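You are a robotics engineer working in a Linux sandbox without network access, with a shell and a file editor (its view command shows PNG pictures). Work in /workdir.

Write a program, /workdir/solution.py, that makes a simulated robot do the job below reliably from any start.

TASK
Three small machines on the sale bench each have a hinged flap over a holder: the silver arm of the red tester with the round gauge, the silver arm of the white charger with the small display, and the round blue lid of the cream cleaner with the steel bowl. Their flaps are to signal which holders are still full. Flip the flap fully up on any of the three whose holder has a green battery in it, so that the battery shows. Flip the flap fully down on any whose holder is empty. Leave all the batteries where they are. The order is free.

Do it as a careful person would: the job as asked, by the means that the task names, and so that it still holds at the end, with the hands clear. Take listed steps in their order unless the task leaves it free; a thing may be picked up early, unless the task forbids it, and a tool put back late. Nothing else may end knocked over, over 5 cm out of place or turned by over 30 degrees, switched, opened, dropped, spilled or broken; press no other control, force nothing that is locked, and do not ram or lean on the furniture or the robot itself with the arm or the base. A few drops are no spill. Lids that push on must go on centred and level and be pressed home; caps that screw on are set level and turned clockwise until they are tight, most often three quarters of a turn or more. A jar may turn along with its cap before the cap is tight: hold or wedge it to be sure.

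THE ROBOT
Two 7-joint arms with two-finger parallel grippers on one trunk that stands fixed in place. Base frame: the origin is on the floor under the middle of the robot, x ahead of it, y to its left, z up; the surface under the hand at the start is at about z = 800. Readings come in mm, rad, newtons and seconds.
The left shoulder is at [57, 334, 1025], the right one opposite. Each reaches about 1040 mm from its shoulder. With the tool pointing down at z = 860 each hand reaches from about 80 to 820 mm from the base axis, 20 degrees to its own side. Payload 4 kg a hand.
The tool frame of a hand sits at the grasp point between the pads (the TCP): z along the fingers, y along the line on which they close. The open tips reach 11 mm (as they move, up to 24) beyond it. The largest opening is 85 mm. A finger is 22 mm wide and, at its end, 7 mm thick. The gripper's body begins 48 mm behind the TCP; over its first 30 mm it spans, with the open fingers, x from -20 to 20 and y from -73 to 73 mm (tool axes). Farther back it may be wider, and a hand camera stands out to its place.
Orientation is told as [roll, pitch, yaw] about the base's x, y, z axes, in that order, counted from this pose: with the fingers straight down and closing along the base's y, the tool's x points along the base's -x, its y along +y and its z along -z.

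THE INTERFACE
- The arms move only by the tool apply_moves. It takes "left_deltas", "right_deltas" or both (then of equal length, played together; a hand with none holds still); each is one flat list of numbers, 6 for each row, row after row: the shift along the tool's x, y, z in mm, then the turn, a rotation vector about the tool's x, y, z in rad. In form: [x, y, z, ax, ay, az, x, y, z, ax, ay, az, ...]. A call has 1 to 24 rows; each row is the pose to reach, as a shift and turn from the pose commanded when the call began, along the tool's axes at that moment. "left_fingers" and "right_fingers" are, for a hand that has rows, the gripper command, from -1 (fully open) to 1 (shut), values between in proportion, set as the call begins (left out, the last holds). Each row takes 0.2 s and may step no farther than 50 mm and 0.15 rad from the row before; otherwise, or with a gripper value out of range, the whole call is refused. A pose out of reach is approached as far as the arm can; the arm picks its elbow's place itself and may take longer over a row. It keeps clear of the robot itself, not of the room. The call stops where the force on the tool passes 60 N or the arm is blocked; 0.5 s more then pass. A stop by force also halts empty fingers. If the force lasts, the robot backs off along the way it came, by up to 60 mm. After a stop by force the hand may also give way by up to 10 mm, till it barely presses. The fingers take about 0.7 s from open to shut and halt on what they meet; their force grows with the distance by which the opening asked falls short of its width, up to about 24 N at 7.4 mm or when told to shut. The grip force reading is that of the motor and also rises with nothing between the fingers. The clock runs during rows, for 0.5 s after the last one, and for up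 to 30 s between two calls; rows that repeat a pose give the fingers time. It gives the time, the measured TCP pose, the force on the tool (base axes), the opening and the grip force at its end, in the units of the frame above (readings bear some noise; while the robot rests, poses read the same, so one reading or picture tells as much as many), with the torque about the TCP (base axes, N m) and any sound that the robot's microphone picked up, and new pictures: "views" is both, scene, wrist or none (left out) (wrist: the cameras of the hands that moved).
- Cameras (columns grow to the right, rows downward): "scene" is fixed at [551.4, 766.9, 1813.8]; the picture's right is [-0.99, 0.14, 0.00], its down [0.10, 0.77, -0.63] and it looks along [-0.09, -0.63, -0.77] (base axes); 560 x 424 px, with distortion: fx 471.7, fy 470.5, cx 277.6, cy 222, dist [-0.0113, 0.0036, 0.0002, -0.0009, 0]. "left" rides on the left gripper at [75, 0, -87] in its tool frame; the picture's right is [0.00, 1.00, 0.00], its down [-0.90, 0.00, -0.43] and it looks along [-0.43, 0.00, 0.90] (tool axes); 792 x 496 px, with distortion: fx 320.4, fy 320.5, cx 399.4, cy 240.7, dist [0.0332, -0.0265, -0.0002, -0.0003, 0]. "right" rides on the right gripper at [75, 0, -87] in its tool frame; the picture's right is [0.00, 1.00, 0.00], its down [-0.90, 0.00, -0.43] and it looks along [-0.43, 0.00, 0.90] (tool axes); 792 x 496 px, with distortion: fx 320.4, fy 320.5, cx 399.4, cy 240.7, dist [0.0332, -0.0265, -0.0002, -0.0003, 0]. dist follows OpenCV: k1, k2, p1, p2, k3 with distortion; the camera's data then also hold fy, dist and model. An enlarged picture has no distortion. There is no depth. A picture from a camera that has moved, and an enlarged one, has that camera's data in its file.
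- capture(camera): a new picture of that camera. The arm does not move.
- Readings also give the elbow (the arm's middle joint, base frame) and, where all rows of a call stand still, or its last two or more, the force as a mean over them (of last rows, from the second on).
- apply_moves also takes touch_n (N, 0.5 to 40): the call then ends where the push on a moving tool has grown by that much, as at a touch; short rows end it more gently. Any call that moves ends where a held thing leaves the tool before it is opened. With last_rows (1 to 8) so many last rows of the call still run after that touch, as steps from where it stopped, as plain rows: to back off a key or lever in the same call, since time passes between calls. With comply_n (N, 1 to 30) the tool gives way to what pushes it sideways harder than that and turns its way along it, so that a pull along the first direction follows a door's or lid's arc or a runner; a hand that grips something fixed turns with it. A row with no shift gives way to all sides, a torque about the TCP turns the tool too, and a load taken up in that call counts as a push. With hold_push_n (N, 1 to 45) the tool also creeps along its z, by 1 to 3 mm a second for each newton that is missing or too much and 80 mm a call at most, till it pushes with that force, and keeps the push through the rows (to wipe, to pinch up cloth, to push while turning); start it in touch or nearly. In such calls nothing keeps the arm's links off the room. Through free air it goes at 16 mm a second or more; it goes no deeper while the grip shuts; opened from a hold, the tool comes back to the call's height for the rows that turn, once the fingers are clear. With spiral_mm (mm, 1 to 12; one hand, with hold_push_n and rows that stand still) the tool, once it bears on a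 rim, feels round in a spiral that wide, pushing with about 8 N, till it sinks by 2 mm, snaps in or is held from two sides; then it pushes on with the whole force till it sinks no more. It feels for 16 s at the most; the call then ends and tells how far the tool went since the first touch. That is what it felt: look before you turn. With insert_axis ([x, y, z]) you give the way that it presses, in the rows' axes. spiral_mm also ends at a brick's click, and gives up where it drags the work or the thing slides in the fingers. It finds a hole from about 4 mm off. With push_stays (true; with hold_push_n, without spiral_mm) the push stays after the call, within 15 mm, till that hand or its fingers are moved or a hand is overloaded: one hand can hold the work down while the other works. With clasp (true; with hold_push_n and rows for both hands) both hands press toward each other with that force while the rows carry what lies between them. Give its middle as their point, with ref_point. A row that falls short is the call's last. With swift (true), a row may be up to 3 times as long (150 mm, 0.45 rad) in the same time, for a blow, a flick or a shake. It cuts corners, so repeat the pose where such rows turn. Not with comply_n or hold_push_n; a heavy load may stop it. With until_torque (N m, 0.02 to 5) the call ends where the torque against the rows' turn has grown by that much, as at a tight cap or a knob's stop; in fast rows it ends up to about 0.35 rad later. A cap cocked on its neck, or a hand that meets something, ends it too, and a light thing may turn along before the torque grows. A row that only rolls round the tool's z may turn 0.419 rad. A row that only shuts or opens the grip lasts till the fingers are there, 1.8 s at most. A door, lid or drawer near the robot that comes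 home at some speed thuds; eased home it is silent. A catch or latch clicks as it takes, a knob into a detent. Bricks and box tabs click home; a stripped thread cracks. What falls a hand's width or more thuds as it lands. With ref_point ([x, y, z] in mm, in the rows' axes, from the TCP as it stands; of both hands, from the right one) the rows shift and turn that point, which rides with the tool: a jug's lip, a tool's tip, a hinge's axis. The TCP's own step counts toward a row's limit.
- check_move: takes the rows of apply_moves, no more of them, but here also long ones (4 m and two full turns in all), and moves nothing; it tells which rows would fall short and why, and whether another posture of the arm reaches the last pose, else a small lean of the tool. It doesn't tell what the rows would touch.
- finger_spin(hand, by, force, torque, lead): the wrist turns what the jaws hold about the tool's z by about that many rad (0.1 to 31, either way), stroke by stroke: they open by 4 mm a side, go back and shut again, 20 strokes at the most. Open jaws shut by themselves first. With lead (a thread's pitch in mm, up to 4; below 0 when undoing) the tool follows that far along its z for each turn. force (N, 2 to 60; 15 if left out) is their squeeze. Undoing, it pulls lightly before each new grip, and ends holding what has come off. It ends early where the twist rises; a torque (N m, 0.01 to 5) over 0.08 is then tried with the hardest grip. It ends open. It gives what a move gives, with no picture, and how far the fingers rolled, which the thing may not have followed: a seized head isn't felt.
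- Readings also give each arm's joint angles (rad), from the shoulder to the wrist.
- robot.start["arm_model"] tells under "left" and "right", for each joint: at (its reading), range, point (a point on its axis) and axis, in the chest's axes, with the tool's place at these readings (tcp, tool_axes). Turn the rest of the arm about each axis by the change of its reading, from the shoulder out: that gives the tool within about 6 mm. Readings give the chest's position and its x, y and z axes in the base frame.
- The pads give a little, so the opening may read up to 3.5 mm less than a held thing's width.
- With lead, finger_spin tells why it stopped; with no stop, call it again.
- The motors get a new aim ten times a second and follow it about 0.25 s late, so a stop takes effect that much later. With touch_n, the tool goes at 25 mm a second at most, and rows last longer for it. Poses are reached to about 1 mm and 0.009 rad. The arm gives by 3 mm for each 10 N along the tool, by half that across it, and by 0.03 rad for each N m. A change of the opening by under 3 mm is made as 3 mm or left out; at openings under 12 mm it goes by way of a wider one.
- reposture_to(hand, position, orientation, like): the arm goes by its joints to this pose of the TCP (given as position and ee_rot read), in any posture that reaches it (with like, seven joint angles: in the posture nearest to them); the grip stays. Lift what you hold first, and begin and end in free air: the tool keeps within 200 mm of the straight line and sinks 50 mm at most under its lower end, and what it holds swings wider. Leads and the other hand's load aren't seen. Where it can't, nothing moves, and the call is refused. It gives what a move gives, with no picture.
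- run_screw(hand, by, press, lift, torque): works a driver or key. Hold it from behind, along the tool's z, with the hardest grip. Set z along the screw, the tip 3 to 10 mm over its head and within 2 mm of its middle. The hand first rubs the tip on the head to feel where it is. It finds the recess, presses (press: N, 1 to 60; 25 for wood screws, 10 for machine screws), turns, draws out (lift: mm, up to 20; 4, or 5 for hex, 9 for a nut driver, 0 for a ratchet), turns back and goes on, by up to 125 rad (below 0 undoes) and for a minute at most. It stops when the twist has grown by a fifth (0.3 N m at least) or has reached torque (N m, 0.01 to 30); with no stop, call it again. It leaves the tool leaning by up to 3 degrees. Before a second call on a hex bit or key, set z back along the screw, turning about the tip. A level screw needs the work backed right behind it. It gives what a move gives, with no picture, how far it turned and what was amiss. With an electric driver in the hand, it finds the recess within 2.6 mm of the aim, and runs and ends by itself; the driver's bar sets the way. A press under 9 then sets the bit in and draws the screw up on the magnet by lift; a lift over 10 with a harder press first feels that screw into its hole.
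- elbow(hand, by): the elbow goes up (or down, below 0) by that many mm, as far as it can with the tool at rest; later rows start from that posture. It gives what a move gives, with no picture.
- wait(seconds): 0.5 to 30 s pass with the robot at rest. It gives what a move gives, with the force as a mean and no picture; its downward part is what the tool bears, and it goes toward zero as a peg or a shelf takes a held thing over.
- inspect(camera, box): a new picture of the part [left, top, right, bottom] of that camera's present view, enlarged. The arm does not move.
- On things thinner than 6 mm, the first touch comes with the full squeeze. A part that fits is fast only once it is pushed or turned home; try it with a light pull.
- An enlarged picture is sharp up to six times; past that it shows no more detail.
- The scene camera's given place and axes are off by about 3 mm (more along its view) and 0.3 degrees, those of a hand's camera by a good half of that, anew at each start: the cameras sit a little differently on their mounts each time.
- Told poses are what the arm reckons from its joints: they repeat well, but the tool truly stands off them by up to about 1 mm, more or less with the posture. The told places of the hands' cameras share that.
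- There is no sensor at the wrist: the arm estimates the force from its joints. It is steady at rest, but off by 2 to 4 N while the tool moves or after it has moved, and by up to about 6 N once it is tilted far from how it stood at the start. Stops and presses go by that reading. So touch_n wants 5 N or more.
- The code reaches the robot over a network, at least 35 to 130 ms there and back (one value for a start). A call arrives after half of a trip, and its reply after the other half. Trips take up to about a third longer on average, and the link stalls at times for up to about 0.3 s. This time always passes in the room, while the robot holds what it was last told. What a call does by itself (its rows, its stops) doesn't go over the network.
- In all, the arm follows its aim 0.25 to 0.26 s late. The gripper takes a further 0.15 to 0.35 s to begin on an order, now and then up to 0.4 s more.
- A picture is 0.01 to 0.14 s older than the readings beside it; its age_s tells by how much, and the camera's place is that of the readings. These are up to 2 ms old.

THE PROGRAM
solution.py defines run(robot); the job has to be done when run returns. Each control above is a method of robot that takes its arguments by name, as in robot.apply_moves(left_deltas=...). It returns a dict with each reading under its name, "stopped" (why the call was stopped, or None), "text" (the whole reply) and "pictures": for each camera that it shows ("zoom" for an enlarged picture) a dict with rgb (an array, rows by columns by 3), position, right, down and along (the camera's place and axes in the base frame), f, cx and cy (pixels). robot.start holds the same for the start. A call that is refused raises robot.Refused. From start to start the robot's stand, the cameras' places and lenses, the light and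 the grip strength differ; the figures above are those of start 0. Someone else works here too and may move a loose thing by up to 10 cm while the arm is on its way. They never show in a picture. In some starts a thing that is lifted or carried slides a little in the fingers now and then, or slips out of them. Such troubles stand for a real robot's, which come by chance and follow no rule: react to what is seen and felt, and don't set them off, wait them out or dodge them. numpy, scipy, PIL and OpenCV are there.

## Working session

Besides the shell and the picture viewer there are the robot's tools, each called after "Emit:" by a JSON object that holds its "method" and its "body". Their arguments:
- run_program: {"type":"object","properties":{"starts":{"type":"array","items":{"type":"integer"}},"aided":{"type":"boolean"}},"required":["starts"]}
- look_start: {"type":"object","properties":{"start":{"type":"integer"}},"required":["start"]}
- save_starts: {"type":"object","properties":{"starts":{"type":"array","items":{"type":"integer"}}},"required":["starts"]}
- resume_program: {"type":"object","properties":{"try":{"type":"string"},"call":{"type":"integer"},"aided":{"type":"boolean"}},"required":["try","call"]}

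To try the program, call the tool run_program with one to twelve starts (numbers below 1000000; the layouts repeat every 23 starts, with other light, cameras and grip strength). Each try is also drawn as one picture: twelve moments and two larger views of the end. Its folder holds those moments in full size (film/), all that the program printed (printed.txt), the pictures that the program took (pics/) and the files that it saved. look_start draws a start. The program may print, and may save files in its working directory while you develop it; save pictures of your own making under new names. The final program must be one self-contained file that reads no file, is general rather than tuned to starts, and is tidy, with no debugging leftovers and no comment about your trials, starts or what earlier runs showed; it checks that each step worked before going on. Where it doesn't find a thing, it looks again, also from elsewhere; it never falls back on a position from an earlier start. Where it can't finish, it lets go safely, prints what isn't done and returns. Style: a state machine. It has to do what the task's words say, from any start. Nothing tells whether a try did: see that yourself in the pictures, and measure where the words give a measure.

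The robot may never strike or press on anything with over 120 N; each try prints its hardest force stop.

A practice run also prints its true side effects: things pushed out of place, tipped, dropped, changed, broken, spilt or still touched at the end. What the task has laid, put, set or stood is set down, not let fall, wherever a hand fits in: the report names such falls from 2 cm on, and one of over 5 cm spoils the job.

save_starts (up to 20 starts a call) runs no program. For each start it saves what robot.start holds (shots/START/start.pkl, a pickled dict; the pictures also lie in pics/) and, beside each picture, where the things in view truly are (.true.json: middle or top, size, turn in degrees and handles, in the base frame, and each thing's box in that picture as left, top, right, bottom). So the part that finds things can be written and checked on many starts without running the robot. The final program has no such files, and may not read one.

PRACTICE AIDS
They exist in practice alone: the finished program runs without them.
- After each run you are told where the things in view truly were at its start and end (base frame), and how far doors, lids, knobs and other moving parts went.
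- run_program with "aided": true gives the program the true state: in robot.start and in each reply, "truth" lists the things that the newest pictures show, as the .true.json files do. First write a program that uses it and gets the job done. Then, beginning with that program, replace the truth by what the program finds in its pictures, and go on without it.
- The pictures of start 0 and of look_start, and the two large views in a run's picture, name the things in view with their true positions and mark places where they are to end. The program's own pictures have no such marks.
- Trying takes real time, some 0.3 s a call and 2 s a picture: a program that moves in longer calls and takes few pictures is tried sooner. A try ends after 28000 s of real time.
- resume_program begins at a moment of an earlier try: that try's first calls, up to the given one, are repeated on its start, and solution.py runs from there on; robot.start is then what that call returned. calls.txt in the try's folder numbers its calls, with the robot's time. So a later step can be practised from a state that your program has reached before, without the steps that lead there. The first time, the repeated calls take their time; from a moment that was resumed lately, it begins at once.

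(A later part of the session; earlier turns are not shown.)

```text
truly, at the end (base frame, mm): battery tester contact arm middle [656.0, 173.0, 896.0], turned to 0.0 degrees (shut 0.0, open 100.0); jewelry cleaner lid middle [730.0, -229.0, 904.0], turned to -0.0 degrees (shut 0.0, open 100.0); charger contact arm middle [758.0, -29.0, 942.0], turned to 100.0 degrees (shut 0.0, open 100.0); jade vase middle [475.0, 230.0, 875.0], turned -90.0 degrees; ceramic cat figurine middle [475.0, 360.0, 851.0], turned -90.0 degrees; daylight light bulb middle [485.0, 520.0, 869.0], turned 90.0 degrees; parcel scale middle [305.0, -480.0, 809.0], turned -90.0 degrees; water pitcher middle [545.0, -436.0, 865.0], turned 90.0 degrees; rhinestone brooch middle [469.0, -282.0, 809.0], turned -97.0 degrees; rhinestone brooch middle [467.0, -218.0, 809.0], turned -86.0 degrees; brooch box middle [495.0, -220.0, 810.0], turned -90.0 degrees
truly, parts that move: battery tester contact arm turns from 0 (shut) to 100 (open) degrees: 100 at the start, -0 to 100 on the way, 0 at the end; jewelry cleaner lid turns from 0 (shut) to 100 (open) degrees: 100 at the start, -0 to 100 on the way, -0 at the end; charger contact arm turns from 0 (shut) to 100 (open) degrees: 4.1 at the start, 4.1 to 100 on the way, 100 at the end; jewelry cleaner start button slides from 0 (shut) to 4 (open) mm: -0 at the start, -0 to -0 on the way, -0 at the end; parcel scale tare button slides from 0 (shut) to 2 (open) mm: -0 at the start, -0 to -0 on the way, -0 at the end; cash box lid turns from 0 (shut) to 105 (open) degrees: -0 at the start, -0 to -0 on the way, -0 at the end; gauge needle turns from 0 (shut) to 120 (open) degrees: -0 at the start, -0 to -0 on the way, -0 at the end; battery test button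 slides from 0 (shut) to 4 (open) mm: -0 at the start, -0 to -0 on the way, -0 at the end
Done: the cream cleaner is empty, flap down.
Done: the white charger holds a battery, flap up.
Done: the red tester is empty, flap down.

start 21: the program ran to its end; ended at 129 s after 77 calls; force stops 0; side effects: none; picture: runs/015_start21/film.png
truly, at the start (base frame, mm): battery tester contact arm middle [696.0, 170.0, 930.0], turned to 100.0 degrees (shut 0.0, open 100.0); jewelry cleaner lid middle [815.0, -230.0, 975.0], turned to 100.0 degrees (shut 0.0, open 100.0); charger contact arm middle [717.0, -30.0, 910.0], turned to 4.1 degrees (shut 0.0, open 100.0); daylight light bulb middle [485.0, 520.0, 869.0], turned 90.0 degrees; porch light bulb middle [485.0, 600.0, 869.0], turned 90.0 degrees; rhinestone brooch middle [467.0, -218.0, 809.0], turned -86.0 degrees; frosted light bulb middle [485.0, 680.0, 869.0], turned 90.0 degrees; rhinestone brooch middle [469.0, -282.0, 809.0], turned -97.0 degrees; rhinestone brooch middle [468.0, -150.0, 809.0], turned -86.0 degrees; brooch box middle [495.0, -220.0, 810.0], turned -90.0 degrees; flashlight battery middle [454.0, -46.0, 834.0], turned -95.0 degrees; water pitcher middle [545.0, -436.0, 865.0], turned 90.0 degrees; bulb holder block middle [485.0, 600.0, 820.0], turned -90.0 degrees; jewelry cleaner start button middle [637.0, -275.0, 827.0], slid to -0.0 (shut 0.0, open 4.0); flashlight battery middle [452.0, 24.0, 834.0], turned -84.0 degrees; rechargeable battery middle [515.0, 10.0, 834.0], turned 90.0 degrees
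truly, at the end (base frame, mm): battery tester contact arm middle [657.0, 170.0, 896.0], turned to 0.0 degrees (shut 0.0, open 100.0); jewelry cleaner lid middle [730.0, -230.0, 904.0], turned to -0.0 degrees (shut 0.0, open 100.0); charger contact arm middle [758.0, -29.0, 942.0], turned to 99.9 degrees (shut 0.0, open 100.0); jade vase middle [475.0, 230.0, 875.0], turned -90.0 degrees; ceramic cat figurine middle [475.0, 360.0, 851.0], turned -90.0 degrees; daylight light bulb middle [485.0, 520.0, 869.0], turned 90.0 degrees; parcel scale middle [305.0, -480.0, 809.0], turned -90.0 degrees; water pitcher middle [545.0, -436.0, 865.0], turned 90.0 degrees; rhinestone brooch middle [469.0, -282.0, 809.0], turned -97.0 degrees; porch light bulb middle [485.0, 600.0, 869.0], turned 90.0 degrees; rhinestone brooch middle [467.0, -218.0, 809.0], turned -86.0 degrees; brooch box middle [495.0, -220.0, 810.0], turned -90.0 degrees
truly, parts that move: battery tester contact arm turns from 0 (shut) to 100 (open) degrees: 100 at the start, -0 to 100 on the way, 0 at the end; jewelry cleaner lid turns from 0 (shut) to 100 (open) degrees: 100 at the start, -0 to 100 on the way, -0 at the end; charger contact arm turns from 0 (shut) to 100 (open) degrees: 4.1 at the start, 4.1 to 100 on the way, 99.9 at the end; jewelry cleaner start button slides from 0 (shut) to 4 (open) mm: -0 at the start, -0 to -0 on the way, -0 at the end; parcel scale tare button slides from 0 (shut) to 2 (open) mm: -0 at the start, -0 to -0 on the way, -0 at the end; cash box lid turns from 0 (shut) to 105 (open) degrees: -0 at the start, -0 to -0 on the way, -0 at the end; gauge needle turns from 0 (shut) to 120 (open) degrees: -0 at the start, -0 to -0 on the way, -0 at the end; battery test button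 slides from 0 (shut) to 4 (open) mm: -0 at the start, -0 to -0 on the way, -0 at the end
Done: the cream cleaner is empty, flap down.
Done: the white charger holds a battery, flap up.
Done: the red tester is empty, flap down.

start 22: the program ran to its end; ended at 130 s after 77 calls; force stops 0; side effects: none; picture: runs/015_start22/film.png
truly, at the start (base frame, mm): battery tester contact arm middle [696.0, 170.0, 930.0], turned to 100.0 degrees (shut 0.0, open 100.0); jewelry cleaner lid middle [815.0, -230.0, 975.0], turned to 100.0 degrees (shut 0.0, open 100.0); charger contact arm middle [717.0, -30.0, 910.0], turned to 4.1 degrees (shut 0.0, open 100.0); daylight light bulb middle [485.0, 520.0, 869.0], turned 90.0 degrees; porch light bulb middle [485.0, 600.0, 869.0], turned 90.0 degrees; flashlight battery middle [454.0, -46.0, 834.0], turned -95.0 degrees; frosted light bulb middle [485.0, 680.0, 869.0], turned 90.0 degrees; rhinestone brooch middle [468.0, -150.0, 809.0], turned -86.0 degrees; flashlight battery middle [452.0, 24.0, 834.0], turned -84.0 degrees; rhinestone brooch middle [467.0, -218.0, 809.0], turned -86.0 degrees; rechargeable battery middle [515.0, 10.0, 834.0], turned 90.0 degrees; brooch box middle [495.0, -220.0, 810.0], turned -90.0 degrees; rhinestone brooch middle [469.0, -282.0, 809.0], turned -97.0 degrees; battery box middle [485.0, 20.0, 812.0], turned -90.0 degrees; bulb holder block middle [485.0, 600.0, 820.0], turned -90.0 degrees; flashlight battery middle [454.0, 94.0, 834.0], turned -87.0 degrees
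truly, at the end (base frame, mm): battery tester contact arm middle [657.0, 170.0, 896.0], turned to 0.0 degrees (shut 0.0, open 100.0); jewelry cleaner lid middle [730.0, -230.0, 904.0], turned to -0.0 degrees (shut 0.0, open 100.0); charger contact arm middle [757.0, -32.0, 942.0], turned to 100.0 degrees (shut 0.0, open 100.0); jade vase middle [475.0, 230.0, 875.0], turned -90.0 degrees; ceramic cat figurine middle [475.0, 360.0, 851.0], turned -90.0 degrees; daylight light bulb middle [485.0, 520.0, 869.0], turned 90.0 degrees; parcel scale middle [305.0, -480.0, 809.0], turned -90.0 degrees; water pitcher middle [545.0, -436.0, 865.0], turned 90.0 degrees; rhinestone brooch middle [469.0, -282.0, 809.0], turned -97.0 degrees; porch light bulb middle [485.0, 600.0, 869.0], turned 90.0 degrees; rhinestone brooch middle [467.0, -218.0, 809.0], turned -86.0 degrees; parcel scale tare button middle [219.0, -535.0, 819.0], slid to -0.0 (shut 0.0, open 2.0); brooch box middle [495.0, -220.0, 810.0], turned -90.0 degrees
truly, parts that move: battery tester contact arm turns from 0 (shut) to 100 (open) degrees: 100 at the start, -0 to 100 on the way, 0 at the end; jewelry cleaner lid turns from 0 (shut) to 100 (open) degrees: 100 at the start, -0 to 100 on the way, -0 at the end; charger contact arm turns from 0 (shut) to 100 (open) degrees: 4.1 at the start, 4.1 to 100 on the way, 100 at the end; parcel scale tare button slides from 0 (shut) to 2 (open) mm: -0 at the start, -0 to -0 on the way, -0 at the end; jewelry cleaner start button slides from 0 (shut) to 4 (open) mm: -0 at the start, -0 to -0 on the way, -0 at the end; cash box lid turns from 0 (shut) to 105 (open) degrees: -0 at the start, -0 to -0 on the way, -0 at the end; gauge needle turns from 0 (shut) to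 120 (open) degrees: -0 at the start, -0 to -0 on the way, -0 at the end; battery test button slides from 0 (shut) to 4 (open) mm: -0 at the start, -0 to -0 on the way, -0 at the end
Done: the cream cleaner is empty, flap down.
Done: the white charger holds a battery, flap up.
Done: the red tester is empty, flap down.

start 105: the program ran to its end; ended at 131 s after 77 calls; force stops 0; side effects: none; picture: runs/015_start105/film.png
truly, at the start (base frame, mm): battery tester contact arm middle [746.0, 170.0, 930.0], turned to 100.0 degrees (shut 0.0, open 100.0); jewelry cleaner lid middle [865.0, -230.0, 975.0], turned to 100.0 degrees (shut 0.0, open 100.0); charger contact arm middle [767.0, -30.0, 910.0], turned to 4.1 degrees (shut 0.0, open 100.0); jade vase middle [525.0, 230.0, 875.0], turned -90.0 degrees; flashlight battery middle [504.0, 94.0, 834.0], turned -87.0 degrees; flashlight battery middle [502.0, 24.0, 834.0], turned -84.0 degrees; flashlight battery middle [504.0, -46.0, 834.0], turned -95.0 degrees; rechargeable battery middle [565.0, 10.0, 834.0], turned 90.0 degrees; battery box middle [535.0, 20.0, 812.0], turned -90.0 degrees; ceramic cat figurine middle [525.0, 360.0, 851.0], turned -90.0 degrees; rhinestone brooch middle [518.0, -150.0, 809.0], turned -86.0 degrees; rhinestone brooch middle [517.0, -218.0, 809.0], turned -86.0 degrees
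truly, at the end (base frame, mm): battery tester contact arm middle [706.0, 169.0, 896.0], turned to 0.0 degrees (shut 0.0, open 100.0); jewelry cleaner lid middle [780.0, -230.0, 904.0], turned to -0.0 degrees (shut 0.0, open 100.0); charger contact arm middle [807.0, -31.0, 942.0], turned to 100.0 degrees (shut 0.0, open 100.0); jade vase middle [525.0, 230.0, 875.0], turned -90.0 degrees; ceramic cat figurine middle [525.0, 360.0, 851.0], turned -90.0 degrees; parcel scale middle [355.0, -480.0, 809.0], turned -90.0 degrees; daylight light bulb middle [535.0, 520.0, 869.0], turned 90.0 degrees; parcel scale tare button middle [269.0, -535.0, 819.0], slid to -0.0 (shut 0.0, open 2.0); rhinestone brooch middle [519.0, -282.0, 809.0], turned -97.0 degrees; water pitcher middle [595.0, -436.0, 865.0], turned 90.0 degrees
truly, parts that move: battery tester contact arm turns from 0 (shut) to 100 (open) degrees: 100 at the start, -0 to 100 on the way, 0 at the end; jewelry cleaner lid turns from 0 (shut) to 100 (open) degrees: 100 at the start, -0 to 100 on the way, -0 at the end; charger contact arm turns from 0 (shut) to 100 (open) degrees: 4.1 at the start, 4.1 to 100 on the way, 100 at the end; parcel scale tare button slides from 0 (shut) to 2 (open) mm: -0 at the start, -0 to -0 on the way, -0 at the end; jewelry cleaner start button slides from 0 (shut) to 4 (open) mm: -0 at the start, -0 to -0 on the way, -0 at the end; cash box lid turns from 0 (shut) to 105 (open) degrees: -0 at the start, -0 to -0 on the way, -0 at the end; gauge needle turns from 0 (shut) to 120 (open) degrees: -0 at the start, -0 to -0 on the way, -0 at the end; battery test button slides from 0 (shut) to 4 (open) mm: -0 at the start, -0 to -0 on the way, -0 at the end
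Done: the cream cleaner is empty, flap down.
Done: the white charger holds a battery, flap up.
Done: the red tester is empty, flap down.

start 2314: the program ran to its end; ended at 129 s after 77 calls; force stops 0; side effects: none; picture: runs/015_start2314/film.png
truly, at the start (base frame, mm): battery tester contact arm middle [696.0, 170.0, 930.0], turned to 100.0 degrees (shut 0.0, open 100.0); jewelry cleaner lid middle [815.0, -230.0, 975.0], turned to 100.0 degrees (shut 0.0, open 100.0); charger contact arm middle [717.0, -30.0, 910.0], turned to 4.1 degrees (shut 0.0, open 100.0); daylight light bulb middle [485.0, 520.0, 869.0], turned 90.0 degrees; porch light bulb middle [485.0, 600.0, 869.0], turned 90.0 degrees; frosted light bulb middle [485.0, 680.0, 869.0], turned 90.0 degrees; flashlight battery middle [454.0, -46.0, 834.0], turned -95.0 degrees; bulb holder block middle [485.0, 600.0, 820.0], turned -90.0 degrees; rhinestone brooch middle [468.0, -150.0, 809.0], turned -86.0 degrees; flashlight battery middle [452.0, 24.0, 834.0], turned -84.0 degrees; ceramic cat figurine middle [475.0, 360.0, 851.0], turned -90.0 degrees; rhinestone brooch middle [467.0, -218.0, 809.0], turned -86.0 degrees; rechargeable battery middle [515.0, 10.0, 834.0], turned 90.0 degrees; brooch box middle [495.0, -220.0, 810.0], turned -90.0 degrees; rhinestone brooch middle [469.0, -282.0, 809.0], turned -97.0 degrees; tag press lever middle [706.0, 579.0, 952.0], turned to -0.0 degrees (shut 0.0, open 38.0)
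truly, at the end (base frame, mm): battery tester contact arm middle [656.0, 170.0, 896.0], turned to -0.0 degrees (shut 0.0, open 100.0); jewelry cleaner lid middle [726.0, -233.0, 904.0], turned to -0.0 degrees (shut 0.0, open 100.0); charger contact arm middle [758.0, -30.0, 942.0], turned to 100.0 degrees (shut 0.0, open 100.0); jade vase middle [475.0, 230.0, 875.0], turned -90.0 degrees; ceramic cat figurine middle [475.0, 360.0, 851.0], turned -90.0 degrees; daylight light bulb middle [485.0, 520.0, 869.0], turned 90.0 degrees; parcel scale middle [305.0, -480.0, 809.0], turned -90.0 degrees; water pitcher middle [545.0, -436.0, 865.0], turned 90.0 degrees; rhinestone brooch middle [469.0, -282.0, 809.0], turned -97.0 degrees; porch light bulb middle [485.0, 600.0, 869.0], turned 90.0 degrees; rhinestone brooch middle [467.0, -218.0, 809.0], turned -86.0 degrees; brooch box middle [495.0, -220.0, 810.0], turned -90.0 degrees
truly, parts that move: battery tester contact arm turns from 0 (shut) to 100 (open) degrees: 100 at the start, -0 to 100 on the way, -0 at the end; jewelry cleaner lid turns from 0 (shut) to 100 (open) degrees: 100 at the start, -0 to 100 on the way, -0 at the end; charger contact arm turns from 0 (shut) to 100 (open) degrees: 4.1 at the start, 4.1 to 100 on the way, 100 at the end; tag press lever turns from 0 (shut) to 38 (open) degrees: -0 at the start, -0 to -0 on the way, -0 at the end; parcel scale tare button slides from 0 (shut) to 2 (open) mm: -0 at the start, -0 to -0 on the way, -0 at the end; jewelry cleaner start button slides from 0 (shut) to 4 (open) mm: -0 at the start, -0 to -0 on the way, -0 at the end; cash box lid turns from 0 (shut) to 105 (open) degrees: -0 at the start, -0 to -0 on the way, -0 at the end; gauge needle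 turns from 0 (shut) to 120 (open) degrees: -0 at the start, -0 to -0 on the way, -0 at the end
Done: the cream cleaner is empty, flap down.
Done: the white charger holds a battery, flap up.
Done: the red tester is empty, flap down.

start 40771: the program ran to its end; ended at 130 s after 77 calls; force stops 0; side effects: none; picture: runs/015_start40771/film.png
truly, at the start (base frame, mm): battery tester contact arm middle [696.0, 170.0, 930.0], turned to 100.0 degrees (shut 0.0, open 100.0); jewelry cleaner lid middle [815.0, -230.0, 975.0], turned to 100.0 degrees (shut 0.0, open 100.0); charger contact arm middle [717.0, -30.0, 910.0], turned to 4.1 degrees (shut 0.0, open 100.0); daylight light bulb middle [485.0, 520.0, 869.0], turned 90.0 degrees; porch light bulb middle [485.0, 600.0, 869.0], turned 90.0 degrees; frosted light bulb middle [485.0, 680.0, 869.0], turned 90.0 degrees; bulb holder block middle [485.0, 600.0, 820.0], turned -90.0 degrees; flashlight battery middle [454.0, -46.0, 834.0], turned -95.0 degrees; ceramic cat figurine middle [475.0, 360.0, 851.0], turned -90.0 degrees; rhinestone brooch middle [468.0, -150.0, 809.0], turned -86.0 degrees; rhinestone brooch middle [467.0, -218.0, 809.0], turned -86.0 degrees; flashlight battery middle [452.0, 24.0, 834.0], turned -84.0 degrees; tag press lever middle [706.0, 578.0, 952.0], turned to -0.0 degrees (shut 0.0, open 38.0)
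truly, at the end (base frame, mm): battery tester contact arm middle [656.0, 170.0, 896.0], turned to 0.0 degrees (shut 0.0, open 100.0); jewelry cleaner lid middle [730.0, -230.0, 904.0], turned to -0.0 degrees (shut 0.0, open 100.0); charger contact arm middle [759.0, -32.0, 942.0], turned to 100.0 degrees (shut 0.0, open 100.0); jade vase middle [475.0, 230.0, 875.0], turned -90.0 degrees; ceramic cat figurine middle [475.0, 360.0, 851.0], turned -90.0 degrees; daylight light bulb middle [485.0, 520.0, 869.0], turned 90.0 degrees; parcel scale middle [305.0, -480.0, 809.0], turned -90.0 degrees; water pitcher middle [545.0, -436.0, 865.0], turned 90.0 degrees; rhinestone brooch middle [469.0, -282.0, 809.0], turned -97.0 degrees; rhinestone brooch middle [467.0, -218.0, 809.0], turned -86.0 degrees; brooch box middle [495.0, -220.0, 810.0], turned -90.0 degrees
truly, parts that move: battery tester contact arm turns from 0 (shut) to 100 (open) degrees: 100 at the start, -0 to 100 on the way, 0 at the end; jewelry cleaner lid turns from 0 (shut) to 100 (open) degrees: 100 at the start, -0 to 100 on the way, -0 at the end; charger contact arm turns from 0 (shut) to 100 (open) degrees: 4.1 at the start, 4.1 to 100 on the way, 100 at the end; tag press lever turns from 0 (shut) to 38 (open) degrees: -0 at the start, -0 to -0 on the way, -0 at the end; parcel scale tare button slides from 0 (shut) to 2 (open) mm: -0 at the start, -0 to -0 on the way, -0 at the end; jewelry cleaner start button slides from 0 (shut) to 4 (open) mm: -0 at the start, -0 to -0 on the way, -0 at the end; cash box lid turns from 0 (shut) to 105 (open) degrees: -0 at the start, -0 to -0 on the way, -0 at the end; gauge needle turns from 0 (shut) to 120 (open) degrees: -0 at the start, -0 to -0 on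 the way, -0 at the end
Done: the cream cleaner is empty, flap down.
Done: the white charger holds a battery, flap up.
Done: the red tester is empty, flap down.

start 56238: the program ran to its end; ended at 130 s after 77 calls; force stops 0; side effects: none; picture: runs/015_start56238/film.png
truly, at the start (base frame, mm): battery tester contact arm middle [696.0, 220.0, 930.0], turned to 100.0 degrees (shut 0.0, open 100.0); jewelry cleaner lid middle [815.0, -180.0, 975.0], turned to 100.0 degrees (shut 0.0, open 100.0); charger contact arm middle [717.0, 20.0, 910.0], turned to 4.1 degrees (shut 0.0, open 100.0); daylight light bulb middle [485.0, 570.0, 869.0], turned 90.0 degrees; rhinestone brooch middle [467.0, -168.0, 809.0], turned -86.0 degrees; flashlight battery middle [454.0, 4.0, 834.0], turned -95.0 degrees; rhinestone brooch middle [468.0, -100.0, 809.0], turned -86.0 degrees; porch light bulb middle [485.0, 650.0, 869.0], turned 90.0 degrees; rhinestone brooch middle [469.0, -232.0, 809.0], turned -97.0 degrees; brooch box middle [495.0, -170.0, 810.0], turned -90.0 degrees; frosted light bulb middle [485.0, 730.0, 869.0], turned 90.0 degrees; flashlight battery middle [452.0, 74.0, 834.0], turned -84.0 degrees; rechargeable battery middle [515.0, 60.0, 834.0], turned 90.0 degrees; battery box middle [485.0, 70.0, 812.0], turned -90.0 degrees; ceramic cat figurine middle [475.0, 410.0, 851.0], turned -90.0 degrees; water pitcher middle [545.0, -386.0, 865.0], turned 90.0 degrees
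truly, at the end (base frame, mm): battery tester contact arm middle [655.0, 221.0, 896.0], turned to 0.0 degrees (shut 0.0, open 100.0); jewelry cleaner lid middle [730.0, -179.0, 904.0], turned to -0.0 degrees (shut 0.0, open 100.0); charger contact arm middle [756.0, 20.0, 942.0], turned to 100.0 degrees (shut 0.0, open 100.0); jade vase middle [475.0, 280.0, 875.0], turned -90.0 degrees; ceramic cat figurine middle [475.0, 410.0, 851.0], turned -90.0 degrees; parcel scale middle [305.0, -430.0, 809.0], turned -90.0 degrees; water pitcher middle [545.0, -386.0, 865.0], turned 90.0 degrees; daylight light bulb middle [485.0, 570.0, 869.0], turned 90.0 degrees; parcel scale tare button middle [219.0, -485.0, 819.0], slid to -0.0 (shut 0.0, open 2.0); rhinestone brooch middle [469.0, -232.0, 809.0], turned -97.0 degrees; flashlight battery middle [454.0, 144.0, 834.0], turned -87.0 degrees
truly, parts that move: battery tester contact arm turns from 0 (shut) to 100 (open) degrees: 100 at the start, -0 to 100 on the way, 0 at the end; jewelry cleaner lid turns from 0 (shut) to 100 (open) degrees: 100 at the start, -0 to 100 on the way, -0 at the end; charger contact arm turns from 0 (shut) to 100 (open) degrees: 4.1 at the start, 4.1 to 100 on the way, 100 at the end; parcel scale tare button slides from 0 (shut) to 2 (open) mm: -0 at the start, -0 to -0 on the way, -0 at the end; jewelry cleaner start button slides from 0 (shut) to 4 (open) mm: -0 at the start, -0 to -0 on the way, -0 at the end; cash box lid turns from 0 (shut) to 105 (open) degrees: -0 at the start, -0 to -0 on the way, -0 at the end; battery test button slides from 0 (shut) to 4 (open) mm: -0 at the start, -0 to -0 on the way, -0 at the end; gauge needle turns from 0 (shut) to 120 (open) degrees: -0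 at the start, -0 to -0 on the way, -0 at the end
Done: the cream cleaner is empty, flap down.
Done: the white charger holds a battery, flap up.
Done: the red tester is empty, flap down.

start 731902: the program ran to its end; ended at 135 s after 77 calls; force stops 0; side effects: none; picture: runs/015_start731902/film.png
truly, at the start (base frame, mm): battery tester contact arm middle [696.0, 170.0, 930.0], turned to 100.0 degrees (shut 0.0, open 100.0); jewelry cleaner lid middle [815.0, -230.0, 975.0], turned to 100.0 degrees (shut 0.0, open 100.0); charger contact arm middle [717.0, -30.0, 910.0], turned to 4.1 degrees (shut 0.0, open 100.0); jade vase middle [475.0, 230.0, 875.0], turned -90.0 degrees; flashlight battery middle [454.0, 94.0, 834.0], turned -87.0 degrees; flashlight battery middle [454.0, -46.0, 834.0], turned -95.0 degrees; flashlight battery middle [452.0, 24.0, 834.0], turned -84.0 degrees; ceramic cat figurine middle [475.0, 360.0, 851.0], turned -90.0 degrees; rhinestone brooch middle [468.0, -150.0, 809.0], turned -86.0 degrees; battery test button middle [609.0, 235.0, 835.0], slid to -0.0 (shut 0.0, open 4.0); rhinestone brooch middle [467.0, -218.0, 809.0], turned -86.0 degrees; rechargeable battery middle [515.0, 10.0, 834.0], turned 90.0 degrees; brooch box middle [495.0, -220.0, 810.0], turned -90.0 degrees; battery box middle [485.0, 20.0, 812.0], turned -90.0 degrees; rhinestone brooch middle [469.0, -282.0, 809.0], turned -97.0 degrees; battery tester middle [645.0, 200.0, 847.0], turned -90.0 degrees
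truly, at the end (base frame, mm): battery tester contact arm middle [657.0, 170.0, 896.0], turned to 0.2 degrees (shut 0.0, open 100.0); jewelry cleaner lid middle [730.0, -229.0, 904.0], turned to -0.0 degrees (shut 0.0, open 100.0); charger contact arm middle [757.0, -29.0, 942.0], turned to 100.0 degrees (shut 0.0, open 100.0); jade vase middle [475.0, 230.0, 875.0], turned -90.0 degrees; ceramic cat figurine middle [475.0, 360.0, 851.0], turned -90.0 degrees; daylight light bulb middle [485.0, 520.0, 869.0], turned 90.0 degrees; parcel scale middle [305.0, -480.0, 809.0], turned -90.0 degrees; water pitcher middle [545.0, -436.0, 865.0], turned 90.0 degrees; rhinestone brooch middle [469.0, -282.0, 809.0], turned -97.0 degrees; porch light bulb middle [485.0, 600.0, 869.0], turned 90.0 degrees; rhinestone brooch middle [467.0, -218.0, 809.0], turned -86.0 degrees; brooch box middle [495.0, -220.0, 810.0], turned -90.0 degrees
truly, parts that move: battery tester contact arm turns from 0 (shut) to 100 (open) degrees: 100 at the start, 0.2 to 100 on the way, 0.2 at the end; jewelry cleaner lid turns from 0 (shut) to 100 (open) degrees: 100 at the start, -0 to 100 on the way, -0 at the end; charger contact arm turns from 0 (shut) to 100 (open) degrees: 4.1 at the start, 4.1 to 100 on the way, 100 at the end; battery test button slides from 0 (shut) to 4 (open) mm: -0 at the start, -0 to -0 on the way, -0 at the end; parcel scale tare button slides from 0 (shut) to 2 (open) mm: -0 at the start, -0 to -0 on the way, -0 at the end; jewelry cleaner start button slides from 0 (shut) to 4 (open) mm: -0 at the start, -0 to -0 on the way, -0 at the end; cash box lid turns from 0 (shut) to 105 (open) degrees: -0 at the start, -0 to -0 on the way, -0 at the end; gauge needle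 turns from 0 (shut) to 120 (open) degrees: -0 at the start, -0 to -0 on the way, -0 at the end
Done: the cream cleaner is empty, flap down.
Done: the white charger holds a battery, flap up.
Done: the red tester is empty, flap down.

start 999123: the program ran to its end; ended at 129 s after 77 calls; force stops 0; side effects: none; picture: runs/015_start999123/film.png
truly, at the start (base frame, mm): battery tester contact arm middle [696.0, 220.0, 930.0], turned to 100.0 degrees (shut 0.0, open 100.0); jewelry cleaner lid middle [815.0, -180.0, 975.0], turned to 100.0 degrees (shut 0.0, open 100.0); charger contact arm middle [717.0, 20.0, 910.0], turned to 4.1 degrees (shut 0.0, open 100.0); daylight light bulb middle [485.0, 570.0, 869.0], turned 90.0 degrees; porch light bulb middle [485.0, 650.0, 869.0], turned 90.0 degrees; frosted light bulb middle [485.0, 730.0, 869.0], turned 90.0 degrees; flashlight battery middle [454.0, 4.0, 834.0], turned -95.0 degrees; rhinestone brooch middle [467.0, -168.0, 809.0], turned -86.0 degrees; rhinestone brooch middle [468.0, -100.0, 809.0], turned -86.0 degrees; rhinestone brooch middle [469.0, -232.0, 809.0], turned -97.0 degrees; brooch box middle [495.0, -170.0, 810.0], turned -90.0 degrees; flashlight battery middle [452.0, 74.0, 834.0], turned -84.0 degrees; ceramic cat figurine middle [475.0, 410.0, 851.0], turned -90.0 degrees; bulb holder block middle [485.0, 650.0, 820.0], turned -90.0 degrees; rechargeable battery middle [515.0, 60.0, 834.0], turned 90.0 degrees
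truly, at the end (base frame, mm): battery tester contact arm middle [655.0, 218.0, 896.0], turned to 0.0 degrees (shut 0.0, open 100.0); jewelry cleaner lid middle [730.0, -180.0, 904.0], turned to -0.0 degrees (shut 0.0, open 100.0); charger contact arm middle [759.0, 17.0, 942.0], turned to 100.0 degrees (shut 0.0, open 100.0); jade vase middle [475.0, 280.0, 875.0], turned -90.0 degrees; ceramic cat figurine middle [475.0, 410.0, 851.0], turned -90.0 degrees; parcel scale middle [305.0, -430.0, 809.0], turned -90.0 degrees; water pitcher middle [545.0, -386.0, 865.0], turned 90.0 degrees; daylight light bulb middle [485.0, 570.0, 869.0], turned 90.0 degrees; parcel scale tare button middle [219.0, -485.0, 819.0], slid to -0.0 (shut 0.0, open 2.0); rhinestone brooch middle [469.0, -232.0, 809.0], turned -97.0 degrees; flashlight battery middle [454.0, 144.0, 834.0], turned -87.0 degrees
truly, parts that move: battery tester contact arm turns from 0 (shut) to 100 (open) degrees: 100 at the start, -0 to 100 on the way, 0 at the end; jewelry cleaner lid turns from 0 (shut) to 100 (open) degrees: 100 at the start, -0 to 100 on the way, -0 at the end; charger contact arm turns from 0 (shut) to 100 (open) degrees: 4.1 at the start, 4.1 to 100 on the way, 100 at the end; parcel scale tare button slides from 0 (shut) to 2 (open) mm: -0 at the start, -0 to -0 on the way, -0 at the end; jewelry cleaner start button slides from 0 (shut) to 4 (open) mm: -0 at the start, -0 to -0 on the way, -0 at the end; cash box lid turns from 0 (shut) to 105 (open) degrees: -0 at the start, -0 to -0 on the way, -0 at the end; battery test button slides from 0 (shut) to 4 (open) mm: -0 at the start, -0 to -0 on the way, -0 at the end; gauge needle turns from 0 (shut) to 120 (open) degrees: -0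 at the start, -0 to -0 on the way, -0 at the end
Done: the cream cleaner is empty, flap down.
Done: the white charger holds a battery, flap up.
Done: the red tester is empty, flap down.
```

View /workdir/runs/015_start2314/film.png

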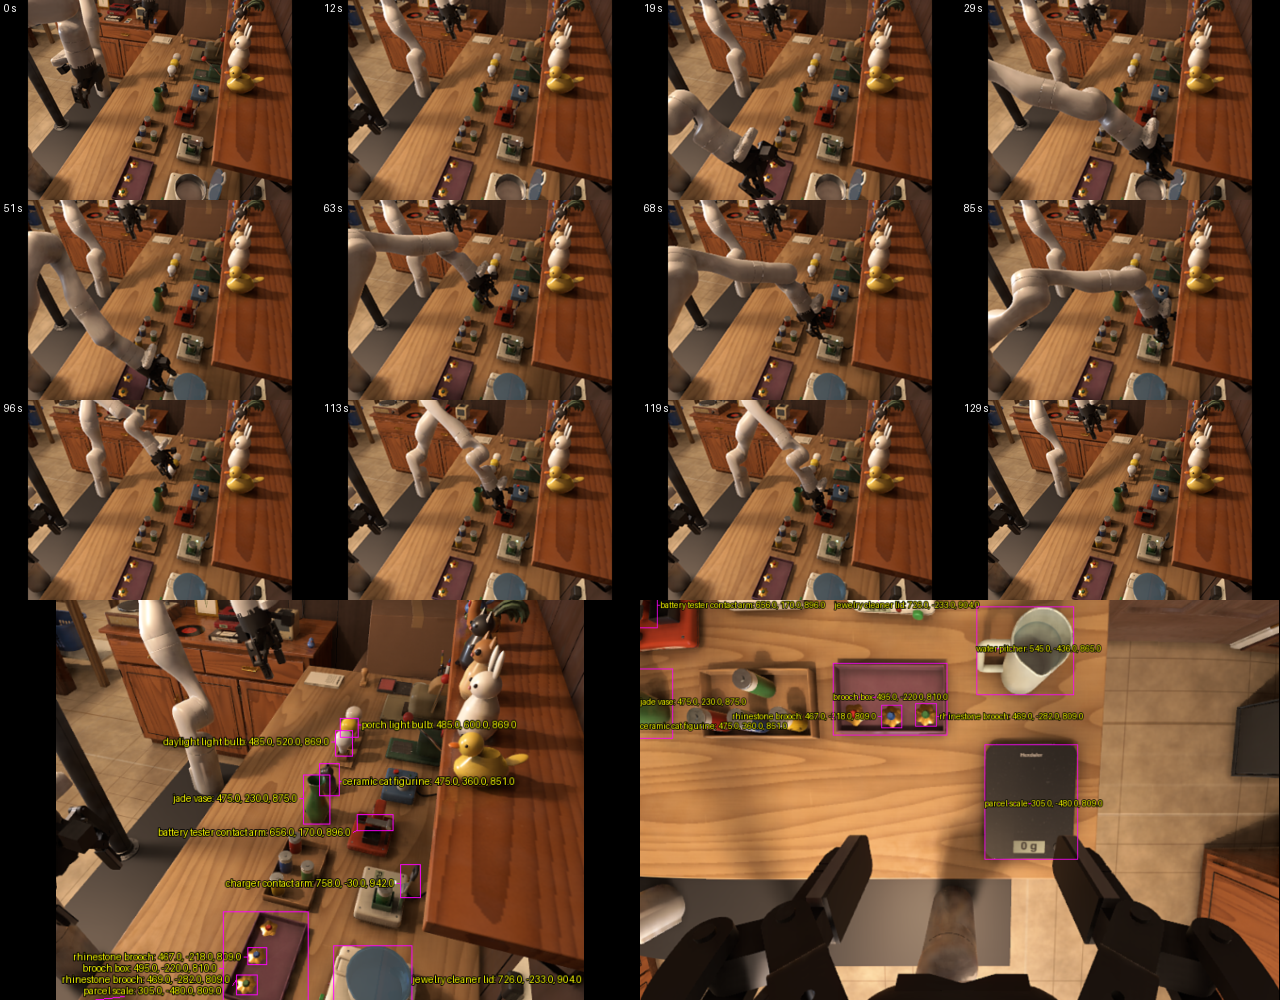

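View /workdir/runs/015_start105/film.png

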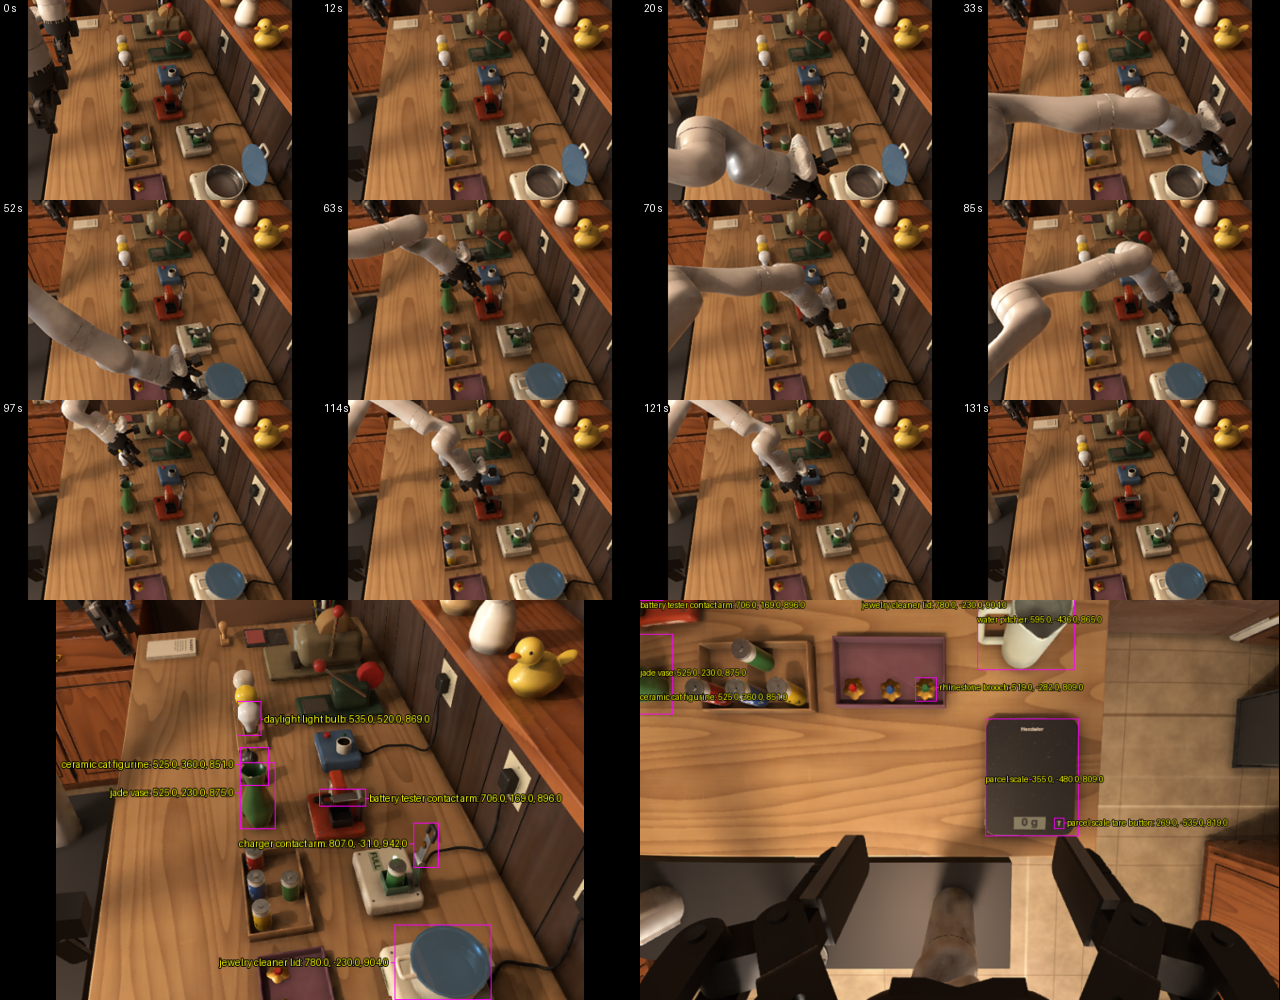

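```bash
cd /workdir && cmp main.py solution.py && echo same && grep -nE "open\(|truth|pickle|imread|dbg|log\.txt" solution.py; ls runs/015_start2314; for d in runs/015_*; do echo "$d: $(grep -c '^Done' $d/printed.txt) done, $(grep -ciE 'failed|Not done' $d/printed.txt) failed; sounds: $(grep -ciE 'thud|crack' $d/calls.txt)"; done; head -c 1500 runs/015_start2314/calls.txt
```

```text
same
calls.txt
film
film.png
pics
printed.txt
solution.py
runs/015_start105: 3 done, 0 failed; sounds: 0
runs/015_start17: 3 done, 0 failed; sounds: 0
runs/015_start18: 3 done, 0 failed; sounds: 0
runs/015_start19: 3 done, 0 failed; sounds: 0
runs/015_start20: 3 done, 0 failed; sounds: 0
runs/015_start21: 3 done, 0 failed; sounds: 0
runs/015_start22: 3 done, 0 failed; sounds: 0
runs/015_start2314: 3 done, 0 failed; sounds: 0
runs/015_start40771: 3 done, 0 failed; sounds: 0
runs/015_start56238: 3 done, 0 failed; sounds: 0
runs/015_start731902: 3 done, 0 failed; sounds: 0
runs/015_start999123: 3 done, 0 failed; sounds: 0
1 3.0 s apply_moves
2 6.2 s apply_moves
3 9.1 s apply_moves
4 12.3 s apply_moves
5 14.5 s apply_moves
6 14.5 s capture
7 18.8 s apply_moves
8 18.9 s capture
9 19.7 s inspect
10 22.6 s apply_moves
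11 22.6 s capture
12 23.5 s inspect
13 23.9 s check_move
14 26.4 s apply_moves
15 26.5 s capture
16 26.6 s inspect
17 29.1 s apply_moves
18 32.1 s apply_moves
19 33.9 s apply_moves
20 43.6 s apply_moves
21 48.3 s apply_moves
22 50.9 s apply_moves
23 52.1 s apply_moves
24 54.6 s apply_moves
25 54.7 s capture
26 55.7 s inspect
27 57.8 s apply_moves
28 57.8 s capture
29 58.6 s inspect
30 59.9 s apply_moves
31 60.0 s capture
32 60.5 s inspect
33 62.1 s apply_moves
34 62.1 s capture
35 62.5 s inspect
36 62.9 s check_move
37 65.0 s apply_moves
38 65.1 s capture
39 65.2 s inspect
40 68.0 s apply_moves
41 70.9 s apply_moves
42 72.9 s apply_moves
43 78.0 s apply_moves
44 82.8 s apply_moves
45 84.6 s apply_moves
46 85.8 s apply_moves
47 87.4 s apply_moves
48 87.5 s capture
49 88.0 s inspect
50 89.8 s apply_moves
51 89.9 s capture
52 90.3 s inspect
53 93.9 s apply_moves
54 96.0 s apply_moves
55 96.0 s capture
56 96.2 s inspect
57 98.2 s apply_moves
58 98.3 s capture
59 98.5 s inspect
60 98.9 s check_move
61 100.3 s apply_moves
62 100.4 s capture
63 100.5 s inspect
64 102.3 s apply_moves
65 105.2 s apply_moves
66 107.2 s apply_moves
67 112.6 s apply_moves
68 117.3 s apply_moves
69 119.3 s apply_moves
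70 120.7 s apply_moves
71 122.2 s apply_moves
72 122.3 s capture
73 122.5 s inspect
74 125.0 s a
```

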